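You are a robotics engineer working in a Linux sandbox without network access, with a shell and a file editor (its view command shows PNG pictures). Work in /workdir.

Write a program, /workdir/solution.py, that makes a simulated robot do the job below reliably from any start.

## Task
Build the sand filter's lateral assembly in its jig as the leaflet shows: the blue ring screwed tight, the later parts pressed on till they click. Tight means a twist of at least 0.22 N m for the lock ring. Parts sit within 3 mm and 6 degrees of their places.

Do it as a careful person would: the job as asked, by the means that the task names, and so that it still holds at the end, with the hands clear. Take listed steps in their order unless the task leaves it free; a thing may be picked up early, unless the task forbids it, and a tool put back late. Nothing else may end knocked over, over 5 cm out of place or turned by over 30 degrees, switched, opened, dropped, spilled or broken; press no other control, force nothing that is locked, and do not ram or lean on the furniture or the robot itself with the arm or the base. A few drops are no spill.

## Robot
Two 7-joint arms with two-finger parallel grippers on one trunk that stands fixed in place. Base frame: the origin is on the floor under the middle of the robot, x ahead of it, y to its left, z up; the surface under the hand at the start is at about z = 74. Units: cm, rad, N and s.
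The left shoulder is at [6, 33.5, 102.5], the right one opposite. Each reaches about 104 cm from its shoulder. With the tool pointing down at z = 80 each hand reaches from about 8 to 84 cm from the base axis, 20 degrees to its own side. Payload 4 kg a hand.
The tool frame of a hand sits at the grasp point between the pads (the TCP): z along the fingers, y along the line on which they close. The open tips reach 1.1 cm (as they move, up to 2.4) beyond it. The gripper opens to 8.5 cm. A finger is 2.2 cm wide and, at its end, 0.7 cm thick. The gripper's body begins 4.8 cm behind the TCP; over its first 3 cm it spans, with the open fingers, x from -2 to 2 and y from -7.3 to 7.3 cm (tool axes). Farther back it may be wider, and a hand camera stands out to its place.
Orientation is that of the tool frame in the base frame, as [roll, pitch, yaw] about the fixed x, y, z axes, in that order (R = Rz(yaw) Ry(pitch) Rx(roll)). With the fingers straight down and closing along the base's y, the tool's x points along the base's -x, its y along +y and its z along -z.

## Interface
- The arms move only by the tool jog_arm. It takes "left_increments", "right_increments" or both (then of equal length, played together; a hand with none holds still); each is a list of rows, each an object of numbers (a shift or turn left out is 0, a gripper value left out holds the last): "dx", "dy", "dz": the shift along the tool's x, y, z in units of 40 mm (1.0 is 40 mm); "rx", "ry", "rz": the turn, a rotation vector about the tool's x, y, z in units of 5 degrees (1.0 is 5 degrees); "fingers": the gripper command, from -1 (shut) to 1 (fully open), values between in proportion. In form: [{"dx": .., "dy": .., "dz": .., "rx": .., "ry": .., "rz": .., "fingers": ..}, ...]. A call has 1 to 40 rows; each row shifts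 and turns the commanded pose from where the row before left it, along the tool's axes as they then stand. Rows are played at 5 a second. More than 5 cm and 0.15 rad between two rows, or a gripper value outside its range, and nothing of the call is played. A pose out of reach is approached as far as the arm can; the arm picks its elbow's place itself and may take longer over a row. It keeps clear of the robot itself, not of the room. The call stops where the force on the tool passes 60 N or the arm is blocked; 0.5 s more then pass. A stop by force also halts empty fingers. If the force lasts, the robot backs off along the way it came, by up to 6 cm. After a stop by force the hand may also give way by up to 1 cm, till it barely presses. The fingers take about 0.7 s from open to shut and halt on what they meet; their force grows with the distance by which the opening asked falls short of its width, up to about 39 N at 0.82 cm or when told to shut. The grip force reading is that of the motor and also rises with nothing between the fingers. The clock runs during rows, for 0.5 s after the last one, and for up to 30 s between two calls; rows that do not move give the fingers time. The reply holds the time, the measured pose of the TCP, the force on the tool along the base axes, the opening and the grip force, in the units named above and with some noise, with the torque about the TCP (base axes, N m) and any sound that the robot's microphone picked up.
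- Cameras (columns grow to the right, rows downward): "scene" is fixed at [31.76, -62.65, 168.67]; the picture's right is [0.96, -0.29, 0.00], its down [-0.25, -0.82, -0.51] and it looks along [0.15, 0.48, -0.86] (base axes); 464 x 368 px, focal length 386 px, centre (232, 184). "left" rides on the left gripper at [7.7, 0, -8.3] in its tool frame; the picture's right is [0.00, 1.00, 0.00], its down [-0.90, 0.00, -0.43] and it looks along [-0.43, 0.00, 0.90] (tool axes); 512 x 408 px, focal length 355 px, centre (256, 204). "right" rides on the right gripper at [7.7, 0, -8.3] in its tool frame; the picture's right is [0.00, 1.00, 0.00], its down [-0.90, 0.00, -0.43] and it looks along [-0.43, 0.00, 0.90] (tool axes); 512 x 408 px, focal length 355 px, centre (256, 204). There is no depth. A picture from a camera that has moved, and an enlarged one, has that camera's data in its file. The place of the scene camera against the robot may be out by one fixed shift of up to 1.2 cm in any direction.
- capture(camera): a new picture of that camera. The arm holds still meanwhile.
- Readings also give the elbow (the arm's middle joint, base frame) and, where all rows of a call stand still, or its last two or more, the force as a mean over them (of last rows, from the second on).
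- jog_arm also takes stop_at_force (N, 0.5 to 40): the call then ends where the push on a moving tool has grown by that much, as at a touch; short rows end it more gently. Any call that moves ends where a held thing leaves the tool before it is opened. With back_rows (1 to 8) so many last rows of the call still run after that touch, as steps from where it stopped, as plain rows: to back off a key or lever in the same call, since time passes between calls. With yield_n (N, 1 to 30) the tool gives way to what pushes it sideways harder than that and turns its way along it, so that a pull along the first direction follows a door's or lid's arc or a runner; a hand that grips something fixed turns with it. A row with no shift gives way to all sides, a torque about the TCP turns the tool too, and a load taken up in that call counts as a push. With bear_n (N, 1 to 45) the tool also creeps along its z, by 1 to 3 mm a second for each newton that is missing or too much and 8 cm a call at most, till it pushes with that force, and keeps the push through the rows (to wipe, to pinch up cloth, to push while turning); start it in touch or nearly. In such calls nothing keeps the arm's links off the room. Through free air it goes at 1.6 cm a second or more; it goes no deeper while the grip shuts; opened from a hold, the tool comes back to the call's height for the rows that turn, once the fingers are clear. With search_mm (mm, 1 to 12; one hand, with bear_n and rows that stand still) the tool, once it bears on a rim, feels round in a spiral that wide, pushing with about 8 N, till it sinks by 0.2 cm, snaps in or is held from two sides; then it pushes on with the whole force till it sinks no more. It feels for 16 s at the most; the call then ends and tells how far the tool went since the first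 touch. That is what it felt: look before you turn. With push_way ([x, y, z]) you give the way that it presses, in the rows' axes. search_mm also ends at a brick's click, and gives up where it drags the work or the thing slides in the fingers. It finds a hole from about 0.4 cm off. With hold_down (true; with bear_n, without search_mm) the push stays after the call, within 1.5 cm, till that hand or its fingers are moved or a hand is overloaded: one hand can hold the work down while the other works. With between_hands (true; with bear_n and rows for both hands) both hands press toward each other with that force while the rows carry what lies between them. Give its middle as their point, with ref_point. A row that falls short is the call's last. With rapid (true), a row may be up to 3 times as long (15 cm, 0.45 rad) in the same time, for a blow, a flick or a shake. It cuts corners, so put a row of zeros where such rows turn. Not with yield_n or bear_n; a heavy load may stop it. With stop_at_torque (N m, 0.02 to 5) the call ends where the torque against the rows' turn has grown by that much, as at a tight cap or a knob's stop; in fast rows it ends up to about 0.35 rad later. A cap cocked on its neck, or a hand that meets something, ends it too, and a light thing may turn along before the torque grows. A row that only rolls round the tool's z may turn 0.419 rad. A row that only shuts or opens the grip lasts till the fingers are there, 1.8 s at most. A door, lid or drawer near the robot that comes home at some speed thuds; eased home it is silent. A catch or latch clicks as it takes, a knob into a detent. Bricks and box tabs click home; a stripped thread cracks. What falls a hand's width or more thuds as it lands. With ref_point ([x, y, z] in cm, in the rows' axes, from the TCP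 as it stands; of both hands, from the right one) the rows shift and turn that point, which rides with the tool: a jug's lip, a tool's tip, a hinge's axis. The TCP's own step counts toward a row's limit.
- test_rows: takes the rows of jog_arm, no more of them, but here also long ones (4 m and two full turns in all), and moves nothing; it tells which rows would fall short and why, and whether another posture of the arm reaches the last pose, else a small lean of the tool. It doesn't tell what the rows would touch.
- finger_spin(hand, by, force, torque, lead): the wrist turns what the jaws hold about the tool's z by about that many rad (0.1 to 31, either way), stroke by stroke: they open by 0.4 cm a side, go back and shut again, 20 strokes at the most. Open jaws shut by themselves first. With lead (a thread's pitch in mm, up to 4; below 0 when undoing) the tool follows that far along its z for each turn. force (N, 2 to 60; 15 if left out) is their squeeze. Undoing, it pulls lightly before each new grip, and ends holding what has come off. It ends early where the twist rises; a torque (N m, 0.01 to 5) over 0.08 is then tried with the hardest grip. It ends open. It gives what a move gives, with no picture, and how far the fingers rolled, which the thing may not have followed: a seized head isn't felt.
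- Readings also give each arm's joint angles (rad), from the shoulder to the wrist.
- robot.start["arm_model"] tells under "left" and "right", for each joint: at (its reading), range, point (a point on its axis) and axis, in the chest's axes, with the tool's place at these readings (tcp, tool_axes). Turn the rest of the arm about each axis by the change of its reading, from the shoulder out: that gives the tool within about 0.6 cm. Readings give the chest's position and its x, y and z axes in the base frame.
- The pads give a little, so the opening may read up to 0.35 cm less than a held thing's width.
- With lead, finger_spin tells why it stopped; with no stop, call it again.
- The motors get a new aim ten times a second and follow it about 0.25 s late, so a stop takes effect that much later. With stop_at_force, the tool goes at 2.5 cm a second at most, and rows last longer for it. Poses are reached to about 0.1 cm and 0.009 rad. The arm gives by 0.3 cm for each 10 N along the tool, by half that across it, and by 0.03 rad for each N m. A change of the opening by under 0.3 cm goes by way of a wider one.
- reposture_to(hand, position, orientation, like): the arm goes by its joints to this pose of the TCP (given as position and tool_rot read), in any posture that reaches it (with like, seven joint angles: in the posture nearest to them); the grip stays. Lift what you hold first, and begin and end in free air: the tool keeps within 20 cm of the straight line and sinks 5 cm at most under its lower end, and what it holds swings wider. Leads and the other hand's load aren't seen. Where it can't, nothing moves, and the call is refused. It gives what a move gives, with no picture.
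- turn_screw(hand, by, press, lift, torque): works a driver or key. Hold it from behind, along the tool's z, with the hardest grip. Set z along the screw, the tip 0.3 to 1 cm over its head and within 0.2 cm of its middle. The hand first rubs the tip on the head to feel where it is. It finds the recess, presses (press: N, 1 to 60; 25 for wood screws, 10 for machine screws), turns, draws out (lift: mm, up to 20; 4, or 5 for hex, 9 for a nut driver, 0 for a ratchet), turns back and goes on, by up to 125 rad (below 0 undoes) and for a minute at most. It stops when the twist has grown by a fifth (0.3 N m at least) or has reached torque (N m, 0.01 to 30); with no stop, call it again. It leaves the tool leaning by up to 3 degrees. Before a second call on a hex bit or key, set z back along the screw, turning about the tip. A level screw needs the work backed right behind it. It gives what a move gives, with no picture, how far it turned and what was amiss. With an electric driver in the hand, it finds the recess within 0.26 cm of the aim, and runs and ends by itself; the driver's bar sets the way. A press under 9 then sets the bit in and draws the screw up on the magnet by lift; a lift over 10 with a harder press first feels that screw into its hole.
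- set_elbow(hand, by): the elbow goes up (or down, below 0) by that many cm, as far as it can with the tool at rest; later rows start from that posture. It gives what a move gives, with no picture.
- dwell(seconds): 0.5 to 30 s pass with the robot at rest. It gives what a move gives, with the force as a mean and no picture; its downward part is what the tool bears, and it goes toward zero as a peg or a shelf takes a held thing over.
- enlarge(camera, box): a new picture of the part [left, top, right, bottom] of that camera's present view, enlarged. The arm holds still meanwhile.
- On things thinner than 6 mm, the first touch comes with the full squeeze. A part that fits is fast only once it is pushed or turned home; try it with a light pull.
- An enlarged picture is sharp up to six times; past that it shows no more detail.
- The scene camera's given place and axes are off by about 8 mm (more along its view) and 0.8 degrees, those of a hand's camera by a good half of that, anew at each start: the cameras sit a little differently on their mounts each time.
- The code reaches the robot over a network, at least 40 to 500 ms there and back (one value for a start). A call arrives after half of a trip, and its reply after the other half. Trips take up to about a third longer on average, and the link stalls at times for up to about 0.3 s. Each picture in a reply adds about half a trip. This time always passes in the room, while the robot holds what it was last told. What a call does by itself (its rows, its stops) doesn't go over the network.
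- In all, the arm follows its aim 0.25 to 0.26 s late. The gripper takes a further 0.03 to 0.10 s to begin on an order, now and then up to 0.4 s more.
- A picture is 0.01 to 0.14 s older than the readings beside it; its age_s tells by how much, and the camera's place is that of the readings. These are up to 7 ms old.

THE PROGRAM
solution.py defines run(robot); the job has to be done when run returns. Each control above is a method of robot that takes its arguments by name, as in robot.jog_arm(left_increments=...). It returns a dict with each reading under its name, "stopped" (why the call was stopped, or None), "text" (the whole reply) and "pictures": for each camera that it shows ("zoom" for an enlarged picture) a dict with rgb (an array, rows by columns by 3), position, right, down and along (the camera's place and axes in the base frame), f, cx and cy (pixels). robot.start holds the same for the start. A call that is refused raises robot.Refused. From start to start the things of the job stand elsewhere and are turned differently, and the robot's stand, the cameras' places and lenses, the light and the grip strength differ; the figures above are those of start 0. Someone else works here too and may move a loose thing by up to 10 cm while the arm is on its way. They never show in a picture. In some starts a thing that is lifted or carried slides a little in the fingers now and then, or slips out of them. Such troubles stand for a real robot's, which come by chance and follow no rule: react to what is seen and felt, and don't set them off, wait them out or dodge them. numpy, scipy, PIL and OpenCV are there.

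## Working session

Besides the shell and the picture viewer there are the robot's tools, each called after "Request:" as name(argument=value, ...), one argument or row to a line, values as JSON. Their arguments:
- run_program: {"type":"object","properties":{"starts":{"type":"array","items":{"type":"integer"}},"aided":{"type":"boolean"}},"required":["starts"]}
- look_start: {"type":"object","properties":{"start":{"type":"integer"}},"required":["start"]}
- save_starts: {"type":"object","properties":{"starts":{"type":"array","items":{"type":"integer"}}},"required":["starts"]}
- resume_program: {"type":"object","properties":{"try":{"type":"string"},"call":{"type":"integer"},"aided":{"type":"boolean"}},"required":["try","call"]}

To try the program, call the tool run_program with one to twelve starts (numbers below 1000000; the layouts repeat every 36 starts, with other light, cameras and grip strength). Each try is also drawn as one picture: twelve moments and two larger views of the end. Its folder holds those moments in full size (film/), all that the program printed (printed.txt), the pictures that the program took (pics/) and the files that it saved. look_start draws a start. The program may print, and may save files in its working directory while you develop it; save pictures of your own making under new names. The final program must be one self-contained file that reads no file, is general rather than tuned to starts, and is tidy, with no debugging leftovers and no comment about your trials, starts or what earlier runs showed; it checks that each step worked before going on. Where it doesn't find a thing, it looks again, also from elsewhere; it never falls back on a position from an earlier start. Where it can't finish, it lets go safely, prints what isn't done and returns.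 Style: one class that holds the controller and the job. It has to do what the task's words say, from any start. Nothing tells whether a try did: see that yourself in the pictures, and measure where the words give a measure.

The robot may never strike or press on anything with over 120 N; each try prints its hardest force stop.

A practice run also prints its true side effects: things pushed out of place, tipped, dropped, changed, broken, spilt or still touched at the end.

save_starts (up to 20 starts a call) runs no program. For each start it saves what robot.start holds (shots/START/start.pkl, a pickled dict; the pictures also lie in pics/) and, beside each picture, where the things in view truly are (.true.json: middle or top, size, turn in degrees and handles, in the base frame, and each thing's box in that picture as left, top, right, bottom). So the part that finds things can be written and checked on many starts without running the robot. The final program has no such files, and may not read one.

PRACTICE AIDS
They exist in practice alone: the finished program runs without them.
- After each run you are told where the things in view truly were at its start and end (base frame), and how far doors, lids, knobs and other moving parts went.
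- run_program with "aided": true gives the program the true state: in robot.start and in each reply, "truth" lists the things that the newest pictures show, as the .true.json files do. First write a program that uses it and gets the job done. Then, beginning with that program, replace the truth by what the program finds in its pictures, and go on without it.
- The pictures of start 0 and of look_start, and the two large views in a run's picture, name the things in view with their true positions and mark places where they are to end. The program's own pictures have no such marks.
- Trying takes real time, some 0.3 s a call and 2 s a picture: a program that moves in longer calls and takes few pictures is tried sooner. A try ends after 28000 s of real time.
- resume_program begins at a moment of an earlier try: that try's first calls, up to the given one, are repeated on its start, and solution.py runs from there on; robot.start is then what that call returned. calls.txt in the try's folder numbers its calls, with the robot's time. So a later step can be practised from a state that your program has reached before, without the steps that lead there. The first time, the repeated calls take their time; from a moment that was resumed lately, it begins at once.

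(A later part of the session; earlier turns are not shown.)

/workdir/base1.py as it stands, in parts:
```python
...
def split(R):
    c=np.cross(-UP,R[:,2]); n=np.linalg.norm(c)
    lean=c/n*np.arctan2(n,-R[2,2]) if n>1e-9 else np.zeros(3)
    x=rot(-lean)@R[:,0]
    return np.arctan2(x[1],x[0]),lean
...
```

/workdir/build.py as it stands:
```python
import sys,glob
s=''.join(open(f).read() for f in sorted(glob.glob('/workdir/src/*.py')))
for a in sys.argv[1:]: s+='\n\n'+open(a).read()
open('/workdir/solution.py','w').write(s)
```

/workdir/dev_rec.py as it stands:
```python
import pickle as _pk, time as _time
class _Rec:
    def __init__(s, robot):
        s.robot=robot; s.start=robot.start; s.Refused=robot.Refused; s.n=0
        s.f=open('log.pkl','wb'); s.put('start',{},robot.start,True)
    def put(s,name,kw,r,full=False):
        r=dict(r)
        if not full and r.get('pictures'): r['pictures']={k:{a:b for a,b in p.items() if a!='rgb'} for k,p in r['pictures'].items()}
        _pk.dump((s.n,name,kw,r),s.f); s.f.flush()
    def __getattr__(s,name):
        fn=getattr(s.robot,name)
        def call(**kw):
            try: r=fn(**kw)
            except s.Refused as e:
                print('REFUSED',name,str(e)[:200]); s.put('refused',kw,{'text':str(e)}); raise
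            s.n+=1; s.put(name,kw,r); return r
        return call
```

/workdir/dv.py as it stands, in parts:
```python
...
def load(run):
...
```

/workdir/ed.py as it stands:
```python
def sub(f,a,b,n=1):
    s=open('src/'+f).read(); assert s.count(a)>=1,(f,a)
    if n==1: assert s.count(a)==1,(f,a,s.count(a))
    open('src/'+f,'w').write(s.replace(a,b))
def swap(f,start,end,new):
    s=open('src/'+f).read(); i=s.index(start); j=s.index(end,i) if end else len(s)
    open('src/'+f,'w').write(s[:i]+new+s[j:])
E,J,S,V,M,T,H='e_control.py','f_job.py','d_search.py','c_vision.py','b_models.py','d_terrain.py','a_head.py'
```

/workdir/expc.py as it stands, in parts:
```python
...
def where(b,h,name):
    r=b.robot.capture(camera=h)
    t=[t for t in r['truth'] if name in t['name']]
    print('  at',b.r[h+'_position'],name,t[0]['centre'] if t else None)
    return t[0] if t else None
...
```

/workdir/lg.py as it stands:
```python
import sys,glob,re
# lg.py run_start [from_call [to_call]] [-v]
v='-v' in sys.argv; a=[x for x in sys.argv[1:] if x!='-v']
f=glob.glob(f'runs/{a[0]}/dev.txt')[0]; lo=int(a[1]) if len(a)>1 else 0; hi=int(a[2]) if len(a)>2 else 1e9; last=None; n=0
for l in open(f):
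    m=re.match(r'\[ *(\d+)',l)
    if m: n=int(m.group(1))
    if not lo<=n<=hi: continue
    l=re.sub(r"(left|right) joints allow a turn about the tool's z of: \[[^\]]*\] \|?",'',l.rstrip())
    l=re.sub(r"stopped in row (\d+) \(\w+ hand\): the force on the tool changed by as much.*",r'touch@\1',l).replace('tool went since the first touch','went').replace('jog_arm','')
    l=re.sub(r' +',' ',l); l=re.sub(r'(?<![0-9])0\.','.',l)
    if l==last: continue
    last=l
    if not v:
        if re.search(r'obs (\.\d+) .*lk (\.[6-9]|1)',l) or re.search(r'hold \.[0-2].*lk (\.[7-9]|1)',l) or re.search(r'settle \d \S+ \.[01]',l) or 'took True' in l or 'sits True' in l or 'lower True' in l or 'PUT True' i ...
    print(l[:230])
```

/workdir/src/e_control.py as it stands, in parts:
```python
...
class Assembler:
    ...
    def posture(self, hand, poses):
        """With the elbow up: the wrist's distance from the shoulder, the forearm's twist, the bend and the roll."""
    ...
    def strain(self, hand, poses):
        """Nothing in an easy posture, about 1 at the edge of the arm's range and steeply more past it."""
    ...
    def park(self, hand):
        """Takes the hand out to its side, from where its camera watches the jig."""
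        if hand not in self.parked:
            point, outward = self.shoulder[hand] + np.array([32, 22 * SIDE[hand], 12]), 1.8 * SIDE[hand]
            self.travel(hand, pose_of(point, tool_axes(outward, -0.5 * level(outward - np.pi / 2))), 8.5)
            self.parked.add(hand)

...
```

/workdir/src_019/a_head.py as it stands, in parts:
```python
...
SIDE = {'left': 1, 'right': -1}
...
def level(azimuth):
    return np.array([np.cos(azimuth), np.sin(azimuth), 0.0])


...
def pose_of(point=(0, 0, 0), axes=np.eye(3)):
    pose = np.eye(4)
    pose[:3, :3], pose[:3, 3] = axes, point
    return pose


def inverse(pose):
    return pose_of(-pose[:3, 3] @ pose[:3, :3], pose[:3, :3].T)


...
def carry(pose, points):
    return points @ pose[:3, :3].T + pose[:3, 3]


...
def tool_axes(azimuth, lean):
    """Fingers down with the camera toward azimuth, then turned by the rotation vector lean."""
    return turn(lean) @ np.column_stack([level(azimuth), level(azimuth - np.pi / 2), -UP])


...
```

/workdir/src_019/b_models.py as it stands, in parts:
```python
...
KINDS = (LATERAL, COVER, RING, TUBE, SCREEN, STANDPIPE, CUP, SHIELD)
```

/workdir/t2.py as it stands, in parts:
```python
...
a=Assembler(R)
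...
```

```bash
cd /workdir && cat > t23.py <<'E'
exec(open('t11.py').read().split('for kind in KINDS')[0])
from scipy.optimize import minimize
P=np.array(((44,-6,78),(65,10,78),(44,10,98),(65,-6,98),(38,16,82),(38,-12,82),(72,0,82)),float)
def mk(v): return pose_of(a.shoulder['left']+v[:3],tool_axes(v[3],-v[4]*level(v[5]-np.pi/2)))
def px(T):
    s=carry(inverse(T@a.lens['left']),P); return 256+355*s[:,0]/s[:,2],204+355*s[:,1]/s[:,2],s[:,2]
def f(v):
    T=mk(v); u,w,z=px(T)
    return a.strain('left',T)+0.002*np.sum(np.maximum(w-320,0)**2+np.maximum(60-w,0)**2+np.maximum(abs(u-256)-np.where(w>240,90,190),0)**2)+max(ymin-v[1],0)**2+max(4-v[2],0)**2+0.003*z.mean()+0.3*(v[3]-v[5])**2
for ymin in (22,18):
    r=minimize(f,[32,22,12,1.8,.5,1.8],method='Powell'); T=mk(r.x); print(r.x,r.fun,np.array(a.posture('left',T)),*px(T),sep='\n')
E
python3 t23.py
```

```text
[29.088 21.992  3.992  1.761  0.674  2.119]
0.26553265116995506
[51.385  0.556  1.593  0.546]
[193.265 306.705 222.158 305.18  173.684 165.742 322.966]
[244.045 201.037 320.153 320.202 214.416 274.286 236.827]
[77.518 71.169 55.201 75.369 55.502 78.703 79.947]
[21.617 17.997  4.003  2.228  0.685  2.283]
0.20718150420942147
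[44.053  0.551  1.554  0.785]
[138.393 267.523 165.829 223.853 154.054  95.684 263.686]
[212.576 209.615 299.426 320.336 177.628 233.985 246.968]
[72.45  73.289 52.724 75.955 51.911 71.504 82.593]
```

```bash
cd /workdir && python3 - <<'E'
from ed import *
sub(E,"np.array([32, 22 * SIDE[hand], 12]), 1.8 * SIDE[hand]","np.array([28, 22 * SIDE[hand], 6]), 1.95 * SIDE[hand]")
sub(E,"-0.5 * level(outward - np.pi / 2)","-0.65 * level(outward - np.pi / 2)")
E
sed -i '/^for ymin/,$d' t23.py; echo "T=mk(np.array([28,22,6,1.95,.65,1.95])); print(np.array(a.posture('left',T)),*px(T),sep='\n')" >> t23.py; python3 t23.py; python3 build.py dev_rec.py dev_log.py
```

```text
[54.213  0.487  1.722  0.836]
[194.333 313.555 207.107 282.951 186.568 160.581 319.585]
[221.951 207.697 298.179 321.53  186.298 244.283 246.634]
[78.774 72.471 56.403 76.528 56.798 79.923 81.202]
```

Request:
run_program(
  starts=[1,6,7,9,5,13,18,19],
  aided=true,
)

```text
start 1: the program ran to its end; ended at 189 s after 61 calls; force stops 0; side effects: none; picture: runs/020_start1/film.png
truly, at the start (base frame, cm): slotted lateral middle [36.6, 4.0, 75.2], turned -77.0 degrees; slotted lateral middle [41.1, 28.8, 76.1], turned -3.0 degrees; slotted lateral middle [40.1, 19.3, 75.2], turned -155.0 degrees; slotted lateral middle [64.8, 46.1, 75.2], turned -80.0 degrees; slotted lateral middle [46.4, -33.8, 75.2], turned -139.0 degrees; slotted lateral middle [42.3, -13.2, 75.8], turned 31.0 degrees; slotted lateral middle [71.8, -7.9, 75.2], turned -29.0 degrees; slotted lateral middle [55.7, -21.0, 76.1], turned -90.0 degrees; hub cover middle [68.9, 28.8, 74.9], turned -51.0 degrees; lock ring middle [51.1, 43.9, 74.8], turned 137.0 degrees; standpipe middle [66.6, -32.6, 83.5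], turned 92.0 degrees; air bleed tube middle [68.7, -18.2, 82.0], turned -93.0 degrees; diffuser cup middle [58.8, -35.1, 76.5], turned -13.0 degrees; sand shield middle [41.2, 45.4, 75.4], turned -53.0 degrees; lateral board middle [48.5, -21.0, 74.6], turned -90.0 degrees; lateral board middle [48.5, 30.0, 74.6], turned -90.0 degrees
truly, at the end (base frame, cm): slotted lateral middle [36.6, 4.0, 75.2], turned -77.0 degrees; slotted lateral middle [41.1, 28.8, 76.1], turned -3.0 degrees; slotted lateral middle [40.1, 19.3, 75.2], turned -155.0 degrees; slotted lateral middle [64.8, 46.1, 75.2], turned -80.0 degrees; slotted lateral middle [46.4, -33.8, 75.2], turned -139.0 degrees; slotted lateral middle [42.3, -13.2, 75.8], turned 31.0 degrees; slotted lateral middle [71.8, -7.9, 75.2], turned -29.0 degrees; slotted lateral middle [55.7, -21.0, 76.1], turned -90.0 degrees; hub cover middle [68.9, 28.8, 74.9], turned -51.0 degrees; lock ring middle [51.1, 43.9, 74.8], turned 137.0 degrees; standpipe middle [66.6, -32.6, 83.5], turned 92.0 degrees; air bleed tube middle [68.7, -18.2, 82.0], turned -93.0 degrees; bleed screen middle [73.2, -32.8, 75.3], turned -75.0 degrees; diffuser cup middle [58.8, -35.1, 76.5], turned -13.0 degrees; sand shield middle [41.2, 45.4, 75.4], turned -53.0 degrees; teal stopper middle [42.5, 61.0, 75.1], turned -90.0 degrees
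Not done: lateral, hub cover, lock ring, air bleed tube, bleed screen, standpipe, diffuser cup, sand shield
clock 188.2 calls 61

start 6: the program ran to its end; ended at 252 s after 84 calls; force stops 0; side effects: none; picture: runs/020_start6/film.png
truly, at the start (base frame, cm): slotted lateral middle [41.3, 25.0, 76.1], turned 90.0 degrees; slotted lateral middle [50.3, 16.9, 75.2], turned -1.0 degrees; slotted lateral middle [68.8, 14.0, 75.2], turned 133.0 degrees; slotted lateral middle [39.8, 35.5, 75.2], turned 169.0 degrees; slotted lateral middle [35.8, -17.7, 75.2], turned 86.0 degrees; slotted lateral middle [36.8, 10.5, 75.2], turned 75.0 degrees; slotted lateral middle [47.6, -39.7, 75.2], turned -88.0 degrees; slotted lateral middle [70.9, -14.2, 75.2], turned 78.0 degrees; hub cover middle [68.4, 29.5, 74.9], turned -169.0 degrees; lock ring middle [43.5, 43.9, 74.8], turned 15.0 degrees; standpipe middle [74.9, -33.3, 83.5], turned 29.0 degrees; air bleed tube middle [64.1, -28.6, 82.0], turned -86.0 degrees; bleed screen middle [39.3, -39.8, 75.3], turned -23.0 degrees; diffuser cup middle [53.8, -38.7, 76.5], turned 94.0 degrees; sand shield middle [59.4, 45.6, 75.4], turned 131.0 degrees; lateral board middle [48.5, 25.0, 74.6], turned -90.0 degrees
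truly, at the end (base frame, cm): slotted lateral middle [41.3, 25.0, 76.1], turned 90.0 degrees; slotted lateral middle [50.3, 16.9, 75.2], turned -1.0 degrees; slotted lateral middle [68.8, 14.0, 75.2], turned 133.0 degrees; slotted lateral middle [39.8, 35.5, 75.2], turned 169.0 degrees; slotted lateral middle [35.8, -17.7, 75.2], turned 86.0 degrees; slotted lateral middle [36.8, 10.5, 75.2], turned 75.0 degrees; slotted lateral middle [47.6, -39.7, 75.2], turned -88.0 degrees; slotted lateral middle [70.9, -14.2, 75.2], turned 78.0 degrees; hub cover middle [68.4, 29.5, 74.9], turned -169.0 degrees; lock ring middle [43.5, 43.9, 74.8], turned 15.0 degrees; standpipe middle [74.9, -33.3, 83.5], turned 29.0 degrees; air bleed tube middle [64.1, -28.6, 82.0], turned -86.0 degrees; bleed screen middle [39.3, -39.8, 75.3], turned -23.0 degrees; diffuser cup middle [53.8, -38.7, 76.5], turned 94.0 degrees; sand shield middle [59.4, 45.6, 75.4], turned 131.0 degrees; teal stopper middle [42.5, 56.0, 75.1], turned -90.0 degrees
Not done: lateral, hub cover, lock ring, air bleed tube, bleed screen, standpipe, diffuser cup, sand shield
clock 251.6 calls 84

start 7: the program ran to its end; ended at 177 s after 61 calls; force stops 0; side effects: none; picture: runs/020_start7/film.png
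truly, at the start (base frame, cm): slotted lateral middle [36.3, 20.0, 76.1], turned 90.0 degrees; slotted lateral middle [41.1, 20.0, 76.1], turned 90.0 degrees; slotted lateral middle [31.8, 6.7, 75.2], turned -83.0 degrees; slotted lateral middle [46.2, 38.8, 75.2], turned 64.0 degrees; slotted lateral middle [36.5, -31.1, 76.1], turned -30.0 degrees; slotted lateral middle [34.5, -18.8, 75.2], turned 112.0 degrees; slotted lateral middle [45.6, -44.9, 75.2], turned -8.0 degrees; slotted lateral middle [70.6, -26.9, 75.2], turned 87.0 degrees; hub cover middle [66.1, 22.2, 74.9], turned -57.0 degrees; lock ring middle [66.7, 38.2, 74.8], turned 173.0 degrees; standpipe middle [60.9, -22.8, 83.5], turned 107.0 degrees; air bleed tube middle [62.4, -28.2, 82.0], turned -97.0 degrees; bleed screen middle [32.5, -43.4, 75.3], turned 135.0 degrees; diffuser cup middle [60.6, -46.5, 76.5], turned 15.0 degrees; sand shield middle [37.0, 33.7, 75.4], turned -92.0 degrees; lateral board middle [43.5, 20.0, 74.6], turned -90.0 degrees
truly, at the end (base frame, cm): slotted lateral middle [36.3, 20.0, 76.1], turned 90.0 degrees; slotted lateral middle [41.1, 20.0, 76.1], turned 90.0 degrees; slotted lateral middle [31.8, 6.7, 75.2], turned -83.0 degrees; slotted lateral middle [46.2, 38.8, 75.2], turned 64.0 degrees; slotted lateral middle [36.5, -31.1, 76.1], turned -30.0 degrees; slotted lateral middle [34.5, -18.8, 75.2], turned 112.0 degrees; slotted lateral middle [45.6, -44.9, 75.2], turned -8.0 degrees; slotted lateral middle [70.6, -26.9, 75.2], turned 87.0 degrees; hub cover middle [66.1, 22.2, 74.9], turned -57.0 degrees; lock ring middle [66.7, 38.2, 74.8], turned 173.0 degrees; standpipe middle [60.9, -22.8, 83.5], turned 107.0 degrees; air bleed tube middle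 [62.4, -28.2, 82.0], turned -97.0 degrees; bleed screen middle [32.5, -43.4, 75.3], turned 135.0 degrees; diffuser cup middle [60.6, -46.5, 76.5], turned 15.0 degrees; sand shield middle [37.0, 33.7, 75.4], turned -92.0 degrees; twin comparator block middle [45.5, 60.5, 78.0], turned -86.0 degrees
Not done: lateral, hub cover, lock ring, air bleed tube, bleed screen, standpipe, diffuser cup, sand shield
clock 176.3 calls 61

start 9: the program ran to its end; ended at 1655 s after 1076 calls; force stops 0; side effects: none; picture: runs/020_start9/film.png
truly, at the start (base frame, cm): slotted lateral middle [35.8, 17.5, 75.2], turned 70.0 degrees; slotted lateral middle [40.1, 33.3, 76.1], turned 84.0 degrees; slotted lateral middle [44.8, 32.8, 76.1], turned 84.0 degrees; slotted lateral middle [56.7, 34.5, 75.7], turned 32.0 degrees; slotted lateral middle [36.3, -24.6, 76.1], turned 93.0 degrees; slotted lateral middle [64.7, -34.8, 75.2], turned 92.0 degrees; slotted lateral middle [38.3, -13.2, 75.2], turned -5.0 degrees; slotted lateral middle [61.3, -21.1, 75.2], turned -93.0 degrees; hub cover middle [62.3, 23.1, 74.9], turned -118.0 degrees; lock ring middle [71.4, 44.0, 74.8], turned -135.0 degrees; standpipe middle [68.4, 2.2, 83.5], turned -139.0 degrees; air bleed tube middle [72.5, -15.4, 82.0], turned -124.0 degrees; bleed screen middle [68.8, -32.7, 75.3], turned 8.0 degrees; diffuser cup middle [37.5, -35.0, 76.5], turned 95.0 degrees; sand shield middle [40.3, 48.5, 75.4], turned -114.0 degrees; filter hub middle [49.5, 4.5, 78.5], turned -90.0 degrees
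truly, at the end (base frame, cm): slotted lateral middle [35.8, 17.5, 75.2], turned 70.0 degrees; slotted lateral middle [40.1, 33.3, 76.1], turned 84.0 degrees; slotted lateral middle [44.8, 32.8, 76.1], turned 84.0 degrees; slotted lateral middle [56.7, 34.5, 75.7], turned 32.0 degrees; slotted lateral middle [56.6, -34.5, 75.2], turned -90.0 degrees; slotted lateral middle [45.7, -4.5, 77.2], turned -112.0 degrees; slotted lateral middle [38.3, -13.2, 75.2], turned -5.0 degrees; slotted lateral middle [53.1, -4.4, 77.1], turned -67.0 degrees; hub cover middle [62.3, 23.1, 74.9], turned -118.0 degrees; lock ring middle [71.4, 44.0, 74.8], turned -135.0 degrees; standpipe middle [68.4, 2.2, 83.5], turned -139.0 degrees; air bleed tube middle [72.5, -15.4, 82.0], turned -124.0 degrees; bleed screen middle [68.8, -32.7, 75.3], turned 8.0 degrees; diffuser cup middle [37.5, -35.0, 76.5], turned 95.0 degrees; sand shield middle [40.3, 48.5, 75.4], turned -114.0 degrees; sample tube middle [45.5, 60.0, 77.8], turned -90.0 degrees
eposture_to it found no way there; nothing moved
REFUSED reposture_to it found no way there; nothing moved
REFUSED reposture_to it found no way there; nothing moved
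REFUSED reposture_to it found no way there; nothing moved
REFUSED reposture_to it found no way there; nothing moved
REFUSED reposture_to it found no way there; nothing moved
REFUSED reposture_to it found no way there; nothing moved
REFUSED reposture_to it found no way there; nothing moved
REFUSED reposture_to it found no way there; nothing moved
REFUSED reposture_to it found no way there; nothing moved
REFUSED reposture_to it found no way there; nothing moved
REFUSED reposture_to it found no way there; nothing moved
REFUSED reposture_to it found no way there; nothing moved
REFUSED reposture_to it found no way there; nothing moved
REFUSED reposture_to it found no way there; nothing moved
REFUSED reposture_to it found no way there; nothing moved
REFUSED reposture_to it found no way there; nothing moved
REFUSED reposture_to it found no way there; nothing moved
REFUSED reposture_to it found no way there; nothing moved
REFUSED reposture_to it found no way there; nothing moved
REFUSED reposture_to it found no way there; nothing moved
REFUSED reposture_to it found no way there; nothing moved
REFUSED reposture_to it found no way there; nothing moved
REFUSED reposture_to it found no way there; nothing moved
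REFUSED reposture_to it found no way there; nothing moved
REFUSED reposture_to it found no way there; nothing moved
REFUSED reposture_to it found no way there; nothing moved
REFUSED reposture_to it found no way there; nothing moved
REFUSED reposture_to it found no way there; nothing moved
REFUSED reposture_to it found no way there; nothing moved
REFUSED reposture_to it found no way there; nothing moved
REFUSED reposture_to it found no way there; nothing moved
REFUSED reposture_to it found no way there; nothing moved
REFUSED reposture_to it found no way there; nothing moved
REFUSED reposture_to it found no way there; nothing moved
REFUSED reposture_to it found no way there; nothing moved
REFUSED reposture_to it found no way there; nothing moved
REFUSED reposture_to it found no way there; nothing moved
REFUSED reposture_to it found no way there; nothing moved
REFUSED reposture_to it found no way there; nothing moved
REFUSED reposture_to it found no way there; nothing moved
Not done: lateral, hub cover, lock ring, air bleed tube, bleed screen, standpipe, diffuser cup, sand shield
clock 1655.3 calls 982

start 5: the program ran to its end; ended at 1641 s after 919 calls; force stops 4, the hardest at 66 N; side effects: none; picture: runs/020_start5/film.png
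truly, at the start (base frame, cm): slotted lateral middle [32.4, 13.8, 75.2], turned -77.0 degrees; slotted lateral middle [39.9, 22.6, 76.1], turned -89.0 degrees; slotted lateral middle [44.7, 24.4, 76.1], turned 89.0 degrees; slotted lateral middle [49.5, 24.3, 76.1], turned 89.0 degrees; slotted lateral middle [55.1, -24.0, 75.2], turned 72.0 degrees; slotted lateral middle [39.6, -27.9, 76.1], turned -79.0 degrees; slotted lateral middle [44.3, -27.0, 76.1], turned -79.0 degrees; slotted lateral middle [41.6, -41.5, 75.2], turned -157.0 degrees; hub cover middle [62.5, 23.5, 74.9], turned -50.0 degrees; lock ring middle [54.5, 48.1, 74.8], turned -44.0 degrees; standpipe middle [33.9, -10.7, 83.5], turned 67.0 degrees; air bleed tube middle [63.2, -20.1, 82.0], turned -79.0 degrees; bleed screen middle [63.7, -12.8, 75.3], turned 3.0 degrees; diffuser cup middle [82.0, -32.3, 76.5], turned -54.0 degrees; sand shield middle [44.5, 38.9, 75.4], turned 14.0 degrees; filter hub middle [49.5, -0.5, 78.5], turned -90.0 degrees
truly, at the end (base frame, cm): slotted lateral middle [53.1, 8.5, 77.1], turned 68.0 degrees; slotted lateral middle [40.5, -4.2, 77.1], turned -158.0 degrees; slotted lateral middle [58.5, 3.2, 77.1], turned 22.0 degrees; slotted lateral middle [40.6, 3.2, 77.1], turned 157.0 degrees; slotted lateral middle [45.8, 8.4, 77.1], turned 112.0 degrees; slotted lateral middle [58.5, -4.0, 77.1], turned -21.0 degrees; slotted lateral middle [53.4, -9.5, 77.1], turned -66.0 degrees; slotted lateral middle [45.9, -9.5, 77.1], turned -112.0 degrees; hub cover middle [49.5, -0.5, 79.7], turned -89.0 degrees; lock ring middle [49.5, -0.5, 81.4], turned -116.0 degrees; standpipe middle [58.2, -38.3, 83.5], turned -60.0 degrees; air bleed tube middle [45.8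, -0.6, 83.4], turned -141.0 degrees; bleed screen middle [45.8, -0.6, 90.2], turned 113.0 degrees; diffuser cup middle [82.0, -32.3, 76.5], turned -54.0 degrees; sand shield middle [44.5, 38.9, 75.4], turned 14.0 degrees; sample tube middle [45.5, 55.0, 77.8], turned -90.0 degrees
D reposture_to it found no way there; nothing moved
REFUSED reposture_to it found no way there; nothing moved
REFUSED reposture_to it found no way there; nothing moved
REFUSED reposture_to it found no way there; nothing moved
REFUSED reposture_to it found no way there; nothing moved
REFUSED reposture_to it found no way there; nothing moved
REFUSED reposture_to it found no way there; nothing moved
REFUSED reposture_to it found no way there; nothing moved
REFUSED reposture_to it found no way there; nothing moved
REFUSED reposture_to it found no way there; nothing moved
REFUSED reposture_to it found no way there; nothing moved
REFUSED reposture_to it found no way there; nothing moved
REFUSED reposture_to it found no way there; nothing moved
REFUSED reposture_to it found no way there; nothing moved
REFUSED reposture_to it found no way there; nothing moved
REFUSED reposture_to it found no way there; nothing moved
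REFUSED reposture_to it found no way there; nothing moved
REFUSED reposture_to it found no way there; nothing moved
REFUSED reposture_to it found no way there; nothing moved
REFUSED reposture_to it found no way there; nothing moved
REFUSED reposture_to it found no way there; nothing moved
REFUSED reposture_to it found no way there; nothing moved
REFUSED reposture_to it found no way there; nothing moved
REFUSED reposture_to it found no way there; nothing moved
REFUSED reposture_to it found no way there; nothing moved
REFUSED reposture_to it found no way there; nothing moved
REFUSED reposture_to it found no way there; nothing moved
REFUSED reposture_to it found no way there; nothing moved
REFUSED reposture_to it found no way there; nothing moved
REFUSED reposture_to it found no way there; nothing moved
REFUSED reposture_to it found no way there; nothing moved
REFUSED reposture_to it found no way there; nothing moved
REFUSED reposture_to it found no way there; nothing moved
REFUSED reposture_to it found no way there; nothing moved
REFUSED reposture_to it found no way there; nothing moved
REFUSED reposture_to it found no way there; nothing moved
REFUSED reposture_to it found no way there; nothing moved
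REFUSED reposture_to it found no way there; nothing moved
REFUSED reposture_to it found no way there; nothing moved
REFUSED reposture_to it found no way there; nothing moved
REFUSED reposture_to it found no way there; nothing moved
REFUSED reposture_to it found no way there; nothing moved
Not done: standpipe, diffuser cup, sand shield
clock 1641.0 calls 862

start 13: the program ran to its end; ended at 249 s after 79 calls; force stops 0; side effects: none; picture: runs/020_start13/film.png
truly, at the start (base frame, cm): slotted lateral middle [46.2, 10.6, 75.2], turned 9.0 degrees; slotted lateral middle [36.4, 4.9, 75.2], turned -87.0 degrees; slotted lateral middle [37.3, 18.7, 75.2], turned -88.0 degrees; slotted lateral middle [71.3, -1.3, 75.2], turned -70.0 degrees; slotted lateral middle [42.6, -31.9, 76.1], turned -90.0 degrees; slotted lateral middle [46.3, -45.7, 75.2], turned -177.0 degrees; slotted lateral middle [40.7, -17.7, 75.2], turned -61.0 degrees; slotted lateral middle [51.9, -32.3, 76.1], turned 154.0 degrees; hub cover middle [68.6, 16.1, 74.9], turned -8.0 degrees; lock ring middle [69.1, 36.3, 74.8], turned -146.0 degrees; standpipe middle [75.2, -41.7, 83.5], turned 5.0 degrees; air bleed tube middle [70.8, -30.6, 82.0], turned -88.0 degrees; bleed screen middle [59.7, -42.5, 75.3], turned -88.0 degrees; diffuser cup middle [68.0, -48.4, 76.5], turned -173.0 degrees; sand shield middle [49.2, 33.5, 75.4], turned 96.0 degrees; lateral board middle [49.8, -31.9, 74.6], turned -90.0 degrees
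truly, at the end (base frame, cm): slotted lateral middle [46.2, 10.6, 75.2], turned 9.0 degrees; slotted lateral middle [36.4, 4.9, 75.2], turned -87.0 degrees; slotted lateral middle [37.3, 18.7, 75.2], turned -88.0 degrees; slotted lateral middle [71.3, -1.3, 75.2], turned -70.0 degrees; slotted lateral middle [42.6, -31.9, 76.1], turned -90.0 degrees; slotted lateral middle [46.3, -45.7, 75.2], turned -177.0 degrees; slotted lateral middle [40.7, -17.7, 75.2], turned -61.0 degrees; slotted lateral middle [51.9, -32.3, 76.1], turned 154.0 degrees; hub cover middle [68.6, 16.1, 74.9], turned -8.0 degrees; lock ring middle [69.1, 36.3, 74.8], turned -146.0 degrees; standpipe middle [75.2, -41.7, 83.5], turned 5.0 degrees; air bleed tube middle [70.8, -30.6, 82.0], turned -88.0 degrees; bleed screen middle [59.7, -42.5, 75.3], turned -88.0 degrees; diffuser cup middle [68.0, -48.4, 76.5], turned -173.0 degrees; sand shield middle [49.2, 33.5, 75.4], turned 96.0 degrees; red stopper middle [42.5, 57.5, 75.1], turned -90.0 degrees
Not done: lateral, hub cover, lock ring, air bleed tube, bleed screen, standpipe, diffuser cup, sand shield
clock 248.1 calls 79

start 18: the program ran to its end; ended at 182 s after 62 calls; force stops 0; side effects: none; picture: runs/020_start18/film.png
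truly, at the start (base frame, cm): slotted lateral middle [34.2, 38.6, 76.1], turned 81.0 degrees; slotted lateral middle [39.0, 37.9, 76.1], turned 81.0 degrees; slotted lateral middle [37.7, 25.3, 75.2], turned 3.0 degrees; slotted lateral middle [73.3, 50.4, 75.2], turned 116.0 degrees; slotted lateral middle [37.2, -37.6, 75.2], turned 45.0 degrees; slotted lateral middle [40.3, -31.6, 75.2], turned 160.0 degrees; slotted lateral middle [56.0, -7.5, 75.2], turned 2.0 degrees; slotted lateral middle [31.3, 9.3, 75.2], turned 84.0 degrees; hub cover middle [62.5, 33.5, 74.9], turned -50.0 degrees; lock ring middle [60.9, 48.2, 74.8], turned -70.0 degrees; standpipe middle [69.5, -18.6, 83.5], turned 109.0 degrees; air bleed tube middle [62.5, -13.5, 82.0], turned -90.0 degrees; bleed screen middle [71.6, -30.1, 75.3], turned 35.0 degrees; diffuser cup middle [55.3, -31.8, 76.5], turned -86.0 degrees; sand shield middle [44.5, 57.2, 75.4], turned -29.0 degrees; filter hub middle [49.5, 9.5, 78.5], turned -90.0 degrees
truly, at the end (base frame, cm): slotted lateral middle [34.2, 38.6, 76.1], turned 81.0 degrees; slotted lateral middle [39.0, 37.9, 76.1], turned 81.0 degrees; slotted lateral middle [37.7, 25.3, 75.2], turned 3.0 degrees; slotted lateral middle [73.3, 50.4, 75.2], turned 116.0 degrees; slotted lateral middle [37.2, -37.6, 75.2], turned 45.0 degrees; slotted lateral middle [40.3, -31.6, 75.2], turned 160.0 degrees; slotted lateral middle [56.0, -7.5, 75.2], turned 2.0 degrees; slotted lateral middle [31.3, 9.3, 75.2], turned 84.0 degrees; hub cover middle [62.5, 33.5, 74.9], turned -50.0 degrees; lock ring middle [60.9, 48.2, 74.8], turned -70.0 degrees; standpipe middle [69.5, -18.6, 83.5], turned 109.0 degrees; air bleed tube middle [62.5, -13.5,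 82.0], turned -90.0 degrees; bleed screen middle [71.6, -30.1, 75.3], turned 35.0 degrees; diffuser cup middle [55.3, -31.8, 76.5], turned -86.0 degrees; sand shield middle [44.5, 57.2, 75.4], turned -29.0 degrees; sample tube middle [45.5, 65.0, 77.8], turned -90.0 degrees
Not done: lateral, hub cover, lock ring, air bleed tube, bleed screen, standpipe, diffuser cup, sand shield
clock 181.8 calls 62

start 19: the program ran to its end; ended at 291 s after 96 calls; force stops 0; side effects: none; picture: runs/020_start19/film.png
truly, at the start (base frame, cm): slotted lateral middle [31.3, 8.7, 75.2], turned -141.0 degrees; slotted lateral middle [46.1, 39.1, 75.2], turned -73.0 degrees; slotted lateral middle [40.1, 21.2, 76.1], turned 90.0 degrees; slotted lateral middle [44.9, 21.1, 76.1], turned 90.0 degrees; slotted lateral middle [32.2, -30.4, 76.1], turned -85.0 degrees; slotted lateral middle [36.7, -41.6, 75.2], turned 24.0 degrees; slotted lateral middle [60.6, -17.1, 75.2], turned 95.0 degrees; slotted lateral middle [35.5, -49.2, 75.2], turned 13.0 degrees; hub cover middle [57.7, 19.2, 74.9], turned -56.0 degrees; lock ring middle [63.3, 35.4, 74.8], turned -93.0 degrees; standpipe middle [66.8, -38.2, 83.5], turned 151.0 degrees; air bleed tube middle [57.1, -28.5, 82.0], turned -91.0 degrees; bleed screen middle [26.7, -18.1, 75.3], turned 165.0 degrees; diffuser cup middle [55.7, -43.8, 76.5], turned 162.0 degrees; sand shield middle [37.9, 40.3, 75.4], turned -158.0 degrees; filter hub middle [44.5, -5.5, 78.5], turned -90.0 degrees
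truly, at the end (base frame, cm): slotted lateral middle [31.3, 8.7, 75.2], turned -141.0 degrees; slotted lateral middle [46.1, 39.1, 75.2], turned -73.0 degrees; slotted lateral middle [40.1, 21.2, 76.1], turned 90.0 degrees; slotted lateral middle [44.9, 21.1, 76.1], turned 90.0 degrees; slotted lateral middle [32.2, -30.4, 76.1], turned -85.0 degrees; slotted lateral middle [36.7, -41.6, 75.2], turned 24.0 degrees; slotted lateral middle [60.6, -17.1, 75.2], turned 95.0 degrees; slotted lateral middle [35.5, -49.2, 75.2], turned 13.0 degrees; hub cover middle [57.7, 19.2, 74.9], turned -56.0 degrees; lock ring middle [63.3, 35.4, 74.8], turned -93.0 degrees; standpipe middle [66.8, -38.2, 83.5], turned 151.0 degrees; air bleed tube middle [57.1, -28.5, 82.0], turned -91.0 degrees; bleed screen middle [26.7, -18.1, 75.3], turned 165.0 degrees; diffuser cup middle [55.7, -43.8, 76.5], turned 162.0 degrees; sand shield middle [37.9, 40.3, 75.4], turned -158.0 degrees; twin comparator block middle [40.5, 60.5, 78.0], turned -86.0 degrees
Not done: lateral, hub cover, lock ring, air bleed tube, bleed screen, standpipe, diffuser cup, sand shield
clock 290.2 calls 96
```

```bash
cd /workdir; cut -c1-260 runs/020_start1/dev.txt | head -30; echo; cut -c1-260 runs/020_start6/dev.txt | head; echo; python3 lg.py 020_start9 0 130 | cut -c1-260 | head -50; echo; python3 lg.py 020_start5 | grep -v "TAKE\|hold\|obs" | cut -c1-260 | head -50
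```

```text
[  0    0] SURVEY
[ 33   97] cal right False
[ 47  143] cal right False
[ 61  188] cal right False

[  0    0] SURVEY
[ 33   88] cal right True (54.53,-0.49,78.50) -179.96 (0.13,-0.24,0.09)
[ 47  128] cal left False
[ 60  171]   UNTANGLE [-3.058, -0.326, -1.772, 1.358, -0.745, 2.051, -0.471] r as the arm can: row 20 (row 20: joint 1, 6 at its end (1 is at the shoulder); short by 0.6 cm and 0.017 rad)
[ 66  198] cal left False
[ 71  214]   UNTANGLE [-0.407, -0.634, -1.307, 1.74, -0.234, 1.061, 0.59] ached as far as the arm can: row 3 (row 3: the arm would meet the robot's body; short by 0.2 cm and 0.087 rad)
[ 84  252] cal left False

[ 0 0] SURVEY
[ 33 93] cal right True (49.54,4.49,78.58) -179.92 (.04,-.05,-.01)
[ 46 134] UNTANGLE [-3.061, -.442, -1.658, 1.45, -.768, 2.051, -.305] ar as the arm can: row 19 (row 19: joint 1, 6 at its end (1 is at the shoulder); short by 1.6 cm and .07 rad)
[ 52 161] cal left False
[ 57 178] UNTANGLE [-.412, -.466, -1.518, 1.632, .272, 1.236, 1.122] hed as far as the arm can: row 13 (row 13: the arm would meet the robot's body; short by .5 cm and .052 rad)
[ 61 191] UNTANGLE [-.452, -.737, -1.061, 1.571, -.126, 1.306, 1.831] hed as far as the arm can: row 12 (row 12: the arm would meet the robot's body; short by 2.9 cm and .087 rad)
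[ 64 198] TRAVEL SHORT (45.13,30.36,122.00) (22.40,-.35,94.91) [-.613, .417, -1.246, 1.023, .429, 1.944, 2.702]
[ 73 222] cal left False
[ 78 237] UNTANGLE [-.407, -.559, -1.354, 1.623, -.119, 1.248, .583] ached as far as the arm can: row 4 (row 4: the arm would meet the robot's body; short by .1 cm and .087 rad)
[ 82 249] UNTANGLE [-.442, -.656, -1.148, 1.504, -.026, 1.412, 1.824] hed as far as the arm can: row 12 (row 12: the arm would meet the robot's body; short by 3.9 cm and .105 rad)
[ 85 256] TRAVEL SHORT (45.04,30.42,122.03) (18.12,-3.54,94.30) [-.623, .41, -1.241, 1.028, .419, 1.937, 2.705]
[ 94 280] cal left True (49.51,4.52,78.53) -179.94 (.02,-.23,-.25)
[100 300] inspect diffuser cup True was .65 (37.51,-34.93,76.52) (-.01,-.00,1.00) lk .88 .06 err(.01,.07,.02)
[106 316] inspect bleed screen True was .73 (68.85,-32.67,75.29) (-.00,.00,1.00) lk .89 err(.05,.03,-.01)
[107 322] UNTANGLE [3.06, -.761, 1.593, 1.199, 1.356, 1.719, -.841] far as the arm can: row 13 (row 13: joint 1 at its end (1 is at the shoulder); short by 1.8 cm and .035 rad)
[110 325] UNTANGLE [3.06, -.632, 1.639, 1.175, 1.227, 1.728, -.824] as far as the arm can: row 3 (row 3: joint 1 at its end (1 is at the shoulder); short by 3.9 cm and .035 rad)
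[112 327] TRAVEL SHORT (55.35,-9.02,120.84) (60.56,-7.69,115.32) [3.06, -.59, 1.642, 1.183, 1.189, 1.733, -.843]
[117 333] inspect air bleed tube True was .71 (72.56,-15.43,82.15) (-.00,-.00,1.00) lk .70 .60 .37 err(.06,-.03,.15)
[117 333] stock shie(40,48,75.5) cup(38,-35,76.5) stan(68,2,83.6) scre(69,-33,75.3) tube(73,-15,82.2) ring(71,44,74.7) cove(62,23,74.9) late(38,-13,75.4) late(40,33,76.2) late(36,18,75.4) late(45,33,76.2) late(61,-21,75.4) late(36
[117 333] TAKE lateral right (61.31,-21.09,75.39) cost .9 tilt 1/0 -> (-3.72,8.99,-1.35)

[ 0 0] SURVEY
[ 33 89] cal right True (49.48,-.48,78.49) -179.93 (-.43,.13,-1.40)
[ 46 129] UNTANGLE [-3.063, -.461, -1.634, 1.496, -.787, 2.054, -.258] ar as the arm can: row 20 (row 20: joint 1, 6 at its end (1 is at the shoulder); short by 1.6 cm and .07 rad)
[ 52 154] cal left False
[ 57 170] UNTANGLE [-.447, -.431, -1.63, 1.684, .293, 1.122, .998] hed as far as the arm can: row 12 (row 12: the arm would meet the robot's body; short by .3 cm and .105 rad)
[ 61 183] UNTANGLE [-.415, -.63, -1.201, 1.529, -.01, 1.264, 1.709] hed as far as the arm can: row 12 (row 12: the arm would meet the robot's body; short by .7 cm and .017 rad)
[ 64 190] TRAVEL SHORT (45.04,30.37,121.98) (22.58,-3.77,94.94) [-.62, .412, -1.246, 1.03, .424, 1.939, 2.704]
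[ 73 214] cal left True (49.51,-.43,78.51) -179.89 (-.03,.38,-.64)
[ 79 232] inspect diffuser cup True was .70 (81.96,-32.27,76.48) (.01,-.00,1.00) lk .87 .06 err(-.04,.03,-.02)
[ 85 251] inspect bleed screen True was .68 (63.69,-12.77,75.29) (-.00,.00,1.00) lk .90 err(-.01,.03,-.01)
[ 91 263] inspect air bleed tube True was .73 (63.18,-20.12,82.18) (-.00,.00,1.00) lk .79 .73 .47 err(-.02,-.02,.18)
[ 98 284] inspect hub cover True was .85 (62.49,23.57,74.96) (-.01,.00,1.00) lk .91 .80 .80 err(-.01,.07,.06)
[ 98 284] stock shie(44,39,75.3) cup(82,-32,76.5) stan(34,-11,83.4) scre(64,-13,75.3) tube(63,-20,82.2) ring(54,48,74.7) cove(62,24,75.0) late(44,-27,76.2) late(40,-28,76.3) late(55,-24,75.4) late(40,23,76.1) late(42,-42,75.3) lat
[251 602] REVIEW
[302 694] ~ finger_spin fingers rolled: 7.994 | strokes: 4
[303 728] ~ finger_spin fingers rolled: 7.994 | strokes: 4
[304 763] ~ finger_spin fingers rolled: 2.496 | strokes: 3 | stopped: the twist at the wrist rose to the torque asked for
[311 806] inspect lock ring True was .98 (49.51,-.44,81.40) (.00,.00,1.00) lk 1.00 err(.01,.06,.00)
[311 806] TIGHTEN True
[321 836] UNTANGLE [3.061, -1.035, 1.578, 1.379, 1.031, 1.663, 1.346] as far as the arm can: row 9 (row 9: joint 1 at its end (1 is at the shoulder); short by 2.7 cm and .052 rad)
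[323 838] UNTANGLE [3.061, -1.031, 1.552, 1.36, 1.035, 1.689, 1.337] as far as the arm can: row 3 (row 3: joint 1 at its end (1 is at the shoulder); short by 3.4 cm and .07 rad)
[324 839] TRAVEL SHORT (49.09,-4.34,100.20) (45.90,-.50,94.46) [3.06, -1.005, 1.534, 1.325, 1.019, 1.717, 1.358]
[325 840] UNTANGLE [3.063, -1.018, 1.539, 1.349, 1.026, 1.698, 1.346] as far as the arm can: row 3 (row 3: joint 1 at its end (1 is at the shoulder); short by 2.3 cm and .035 rad)
[327 842] UNTANGLE [3.058, -1.002, 1.555, 1.374, 1.004, 1.663, 1.353] as far as the arm can: row 3 (row 3: joint 1 at its end (1 is at the shoulder); short by 1.2 cm and .017 rad)
[328 843] TRAVEL SHORT (48.26,-3.71,100.99) (45.90,-.50,94.46) [3.056, -.993, 1.517, 1.337, 1.004, 1.707, 1.356]
[329 844] UNTANGLE [3.058, -.913, 1.653, 1.346, .901, 1.609, 1.414] as far as the arm can: row 3 (row 3: joint 1 at its end (1 is at the shoulder); short by 3.0 cm and .035 rad)
[331 846] UNTANGLE [3.063, -.906, 1.648, 1.321, .897, 1.63, 1.426] as far as the arm can: row 3 (row 3: joint 1 at its end (1 is at the shoulder); short by 3.3 cm and .035 rad)
[332 847] TRAVEL SHORT (48.26,-3.64,103.66) (45.90,-.50,94.46) [3.061, -.93, 1.548, 1.279, .946, 1.717, 1.405]
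[333 848] UNTANGLE [3.063, -.934, 1.55, 1.285, .948, 1.712, 1.4] as far as the arm can: row 3 (row 3: joint 1 at its end (1 is at the shoulder); short by 3.3 cm and .052 rad)
[335 851] UNTANGLE [3.06, -.937, 1.55, 1.318, .949, 1.686, 1.386] as far as the arm can: row 3 (row 3: joint 1 at its end (1 is at the shoulder); short by 1.2 cm and .017 rad)
[336 852] TRAVEL SHORT (47.97,-3.31,104.65) (45.90,-.50,94.46) [3.058, -.866, 1.621, 1.274, .869, 1.665, 1.443]
[336 852] PUT False
[336 852] PUT_AWAY
[338 854] UNTANGLE [3.06, -.972, 1.59, 1.36, 1.002, 1.681, 1.166] as far as the arm can: row 5 (row 5: joint 1 at its end (1 is at the shoulder); short by 3.3 cm and .105 rad)
[340 857] UNTANGLE [3.058, -.995, 1.628, 1.388, 1.03, 1.672, 1.025] as far as the arm can: row 4 (row 4: joint 1 at its end (1 is at the shoulder); short by 2.1 cm and .07 rad)
[341 858] TRAVEL SHORT (49.61,-6.19,98.31) (58.14,-32.44,76.97) [3.06, -.981, 1.621, 1.363, 1.019, 1.691, 1.038]
[342 859] UNTANGLE [3.058, -1.023, 1.639, 1.412, 1.065, 1.679, .909] as far as the arm can: row 4 (row 4: joint 1 at its end (1 is at the shoulder); short by 2.3 cm and .105 rad)
[344 862] UNTANGLE [3.056, -1.007, 1.67, 1.419, 1.059, 1.679, .819] as far as the arm can: row 4 (row 4: joint 1 at its end (1 is at the shoulder); short by 2.1 cm and .105 rad)
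[345 863] TRAVEL SHORT (49.99,-8.08,97.30) (58.14,-32.44,76.97) [3.061, -1.047, 1.557, 1.379, 1.114, 1.789, .798]
[346 864] UNTANGLE [3.058, -1.101, 1.545, 1.424, 1.173, 1.801, .675] as far as the arm can: row 3 (row 3: joint 1 at its end (1 is at the shoulder); short by .5 cm and .017 rad)
[348 866] UNTANGLE [3.054, -1.037, 1.635, 1.414, 1.114, 1.754, .642] as far as the arm can: row 3 (row 3: joint 1 at its end (1 is at the shoulder); short by .5 cm and .017 rad)
[349 867] TRAVEL SHORT (50.66,-9.80,97.12) (58.14,-32.44,76.97) [3.061, -.965, 1.702, 1.375, 1.038, 1.728, .693]
[350 869] UNTANGLE [3.063, -1.035, 1.686, 1.419, 1.117, 1.747, .543] as far as the arm can: row 4 (row 4: joint 1 at its end (1 is at the shoulder); short by 1.4 cm and .105 rad)
[352 871] UNTANGLE [3.061, -.97, 1.702, 1.37, 1.07, 1.782, .532] as far as the arm can: row 3 (row 3: joint 1 at its end (1 is at the shoulder); short by 1.0 cm and .035 rad)
[353 872] TRAVEL SHORT (51.04,-11.71,100.15) (58.14,-32.44,76.97) [3.058, -.969, 1.628, 1.321, 1.087, 1.862, .541]
[353 872] PUT False
[355 874] UNTANGLE [3.061, -1.047, 1.51, 1.318, 1.192, 1.967, .48] as far as the arm can: row 3 (row 3: joint 1 at its end (1 is at the shoulder); short by 2.2 cm and .07 rad)
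[357 877] UNTANGLE [3.058, -.955, 1.642, 1.286, 1.094, 1.89, .541] as far as the arm can: row 3 (row 3: joint 1 at its end (1 is at the shoulder); short by 2.9 cm and .087 rad)
[358 878] TRAVEL SHORT (52.00,-12.88,102.39) (66.41,-32.69,77.21) [3.063, -.941, 1.641, 1.255, 1.089, 1.913, .552]
[359 879] UNTANGLE [3.063, -.946, 1.653, 1.262, 1.094, 1.909, .539] as far as the arm can: row 3 (row 3: joint 1 at its end (1 is at the shoulder); short by 2.7 cm and .07 rad)
```

```bash
cd /workdir && cat > t21.py <<'E'
from dv import *
for run,a,b in (('020_start5',0,50),('020_start5',298,322)):
    d,L=load(run)
    for n,name,kw,r in L:
        for h in SIDE:
          if a<=n<=b and (h+'_increments' in kw or kw.get('hand')==h) and 'left_position' in r: print(n,name[:4],h,np.round(r[h+'_position']),np.round(r[h+'_joint angles'],2),np.round(r[h+'_elbow']))
E
python3 t21.py
```

```text
1 jog_ right [ 35. -50. 108.] [-0.65  0.24  0.4   1.63 -0.53  1.66 -0.24] [ 14. -40. 143.]
2 jog_ right [ 34. -55. 109.] [-0.72  0.38  0.53  1.51 -0.6   1.82 -0.68] [ 17. -44. 141.]
3 jog_ left [ 47.  44. 118.] [-0.93  0.2  -0.86  1.3   0.17  1.52 -0.14] [ 10.  40. 144.]
5 jog_ left [ 48.  12. 118.] [-0.19  0.38 -1.06  1.17  0.4   1.58 -0.3 ] [ 21.  37. 142.]
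7 jog_ left [ 61.  15. 116.] [-0.3   0.42 -1.    1.26  0.5   1.17 -0.32] [ 22.  39. 141.]
9 jog_ left [ 63.  39. 118.] [-0.6   0.46 -0.88  1.08  0.46  1.36 -0.27] [ 20.  44. 140.]
11 jog_ left [ 34.  55. 108.] [-1.5   0.42 -0.61  1.49 -0.32  1.64 -1.02] [  6.  49. 141.]
12 jog_ right [ 47. -44. 118.] [-0.18  0.12  0.09  1.31 -0.02  1.52  0.04] [ 11. -34. 144.]
14 jog_ right [ 48. -12. 118.] [ 0.28  0.24 -0.25  1.17  0.07  1.53 -0.04] [ 16. -31. 144.]
16 jog_ right [ 60. -15. 117.] [ 0.18  0.27 -0.19  1.27  0.07  1.11 -0.03] [ 17. -31. 143.]
18 jog_ right [ 63. -39. 118.] [-0.12  0.35 -0.01  1.08 -0.    1.31  0.02] [ 20. -35. 142.]
20 jog_ right [ 43.  -6. 105.] [ 0.27  0.07 -0.38  1.92  0.05  0.66 -0.04] [  9. -33. 145.]
22 jog_ right [ 50. -17. 115.] [ 0.16  0.23 -0.18  1.3  -0.02  1.42 -0.59] [ 15. -32. 144.]
24 jog_ right [ 54. -17. 101.] [ 0.03  0.51 -0.03  1.39 -0.45  1.33 -1.19] [ 26. -33. 139.]
26 jog_ right [ 53.   1. 103.] [ 0.49  0.71 -0.32  0.92  0.21  1.53 -0.12] [ 30. -20. 134.]
28 jog_ right [28.  1. 97.] [ 0.99  0.36 -0.66  2.09  1.1   1.13  0.22] [ 14. -21. 142.]
30 jog_ right [ 35.   4. 115.] [ 0.58  0.26 -0.51  1.29  0.2   1.44  0.47] [ 15. -28. 143.]
32 jog_ right [ 34. -56. 109.] [-0.62  0.41  0.71  1.51 -0.64  1.86 -0.61] [ 19. -43. 141.]
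34 jog_ left [ 43.   4. 104.] [-1.39 -0.45 -1.55  1.88 -0.83  0.92  0.8 ] [  2.  14. 140.]
36 jog_ left [ 34.  -5. 114.] [-1.43 -0.49 -1.78  1.26 -0.52  1.54  1.09] [  2.  13. 139.]
38 jog_ left [29. -2. 96.] [-0.83 -0.58 -1.9   2.05  0.19  0.56  1.19] [-11.  17. 137.]
40 jog_ left [ 51.  -2. 103.] [-2.02 -0.78 -2.    1.11 -0.74  1.54  0.5 ] [ 18.   6. 132.]
42 jog_ left [ 54.  15. 101.] [-2.49 -0.78 -1.93  1.35 -1.06  1.78 -0.75] [ 29.  14. 132.]
44 jog_ left [ 50.  15. 114.] [-2.1  -0.44 -1.9   1.25 -0.56  1.57 -0.16] [ 14.  16. 140.]
46 jog_ left [ 37.  47. 114.] [-3.06 -0.46 -1.63  1.5  -0.79  2.05 -0.26] [ 25.  30. 140.]
47 jog_ left [ 37.  46. 117.] [-3.06 -0.39 -1.7   1.44 -0.76  2.05 -0.36] [ 22.  30. 141.]
48 jog_ left [ 45.  31. 122.] [-2.52 -0.28 -1.73  1.33 -0.82  1.89 -0.99] [ 15.  25. 143.]
49 repo left [ 45.  30. 122.] [-0.63  0.42 -1.27  1.02  0.44  1.95  2.69] [ 19.  44. 141.]
50 jog_ left [ 35.  54. 122.] [-1.34  0.18 -0.32  1.28 -0.52  1.86 -0.59] [  7.  40. 144.]
298 jog_ left [49. -1. 88.] [ 0.6   0.71 -0.11  1.38  0.09  1.05  2.03] [ 29.  18. 135.]
300 jog_ left [50. -0. 88.] [ 0.89  0.73  0.42  1.38 -0.31  1.1   0.23] [ 24.  11. 134.]
301 jog_ left [49. -0. 84.] [ 0.88  0.78  0.39  1.43 -0.33  0.99  0.25] [ 26.  10. 132.]
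302 fing left [49. -0. 84.] [ 0.45  0.81 -0.37  1.4   0.32  0.99  1.48] [ 34.  20. 132.]
303 fing left [50. -1. 83.] [ 0.22  0.96 -0.87  1.4   0.77  1.13  2.89] [ 39.  26. 127.]
304 fing left [50. -0. 83.] [ 0.31  0.88 -0.65  1.41  0.56  1.04  1.96] [ 37.  24. 129.]
305 jog_ left [50. -0. 88.] [ 0.3   0.82 -0.68  1.36  0.53  1.14  1.99] [ 35.  25. 132.]
306 jog_ left [ 54.  10. 116.] [ 0.01  0.42 -0.39  1.08 -0.22  1.47  0.3 ] [ 23.  34. 141.]
308 jog_ left [ 36.  10. 114.] [-0.06 -0.35 -0.44  2.03 -0.44  0.78  0.46] [ -9.  33. 142.]
310 jog_ left [ 41.  -7. 116.] [ 0.58  0.56 -1.01  1.04  0.9   1.73 -0.7 ] [ 25.  22. 138.]
312 jog_ left [ 34.  55. 108.] [-0.96  0.36  0.19  1.51 -0.52  1.76 -0.76] [ 14.  46. 142.]
313 jog_ right [ 63. -20. 101.] [ 2.88 -1.04  1.66  0.99  1.08  1.79  1.52] [ 41. -41. 124.]
314 jog_ right [ 63. -20.  93.] [ 2.83 -1.14  1.69  1.16  1.13  1.64  1.43] [ 42. -44. 121.]
316 jog_ right [ 63. -20.  88.] [ 2.82 -1.18  1.74  1.25  1.17  1.54  1.39] [ 43. -44. 119.]
317 jog_ right [ 63. -20.  88.] [ 2.81 -1.18  1.73  1.24  1.16  1.55  1.4 ] [ 43. -44. 119.]
319 jog_ right [ 63. -20.  88.] [ 2.81 -1.18  1.74  1.24  1.16  1.55  1.39] [ 43. -44. 119.]
320 jog_ right [ 63. -20.  91.] [ 2.82 -1.14  1.71  1.2   1.13  1.6   1.41] [ 43. -44. 120.]
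321 jog_ right [49. -4. 97.] [ 3.06 -1.03  1.58  1.38  1.03  1.66  1.35] [ 42. -35. 125.]
322 jog_ right [49. -4. 98.] [ 3.06 -1.03  1.55  1.36  1.03  1.69  1.34] [ 42. -35. 125.]
```

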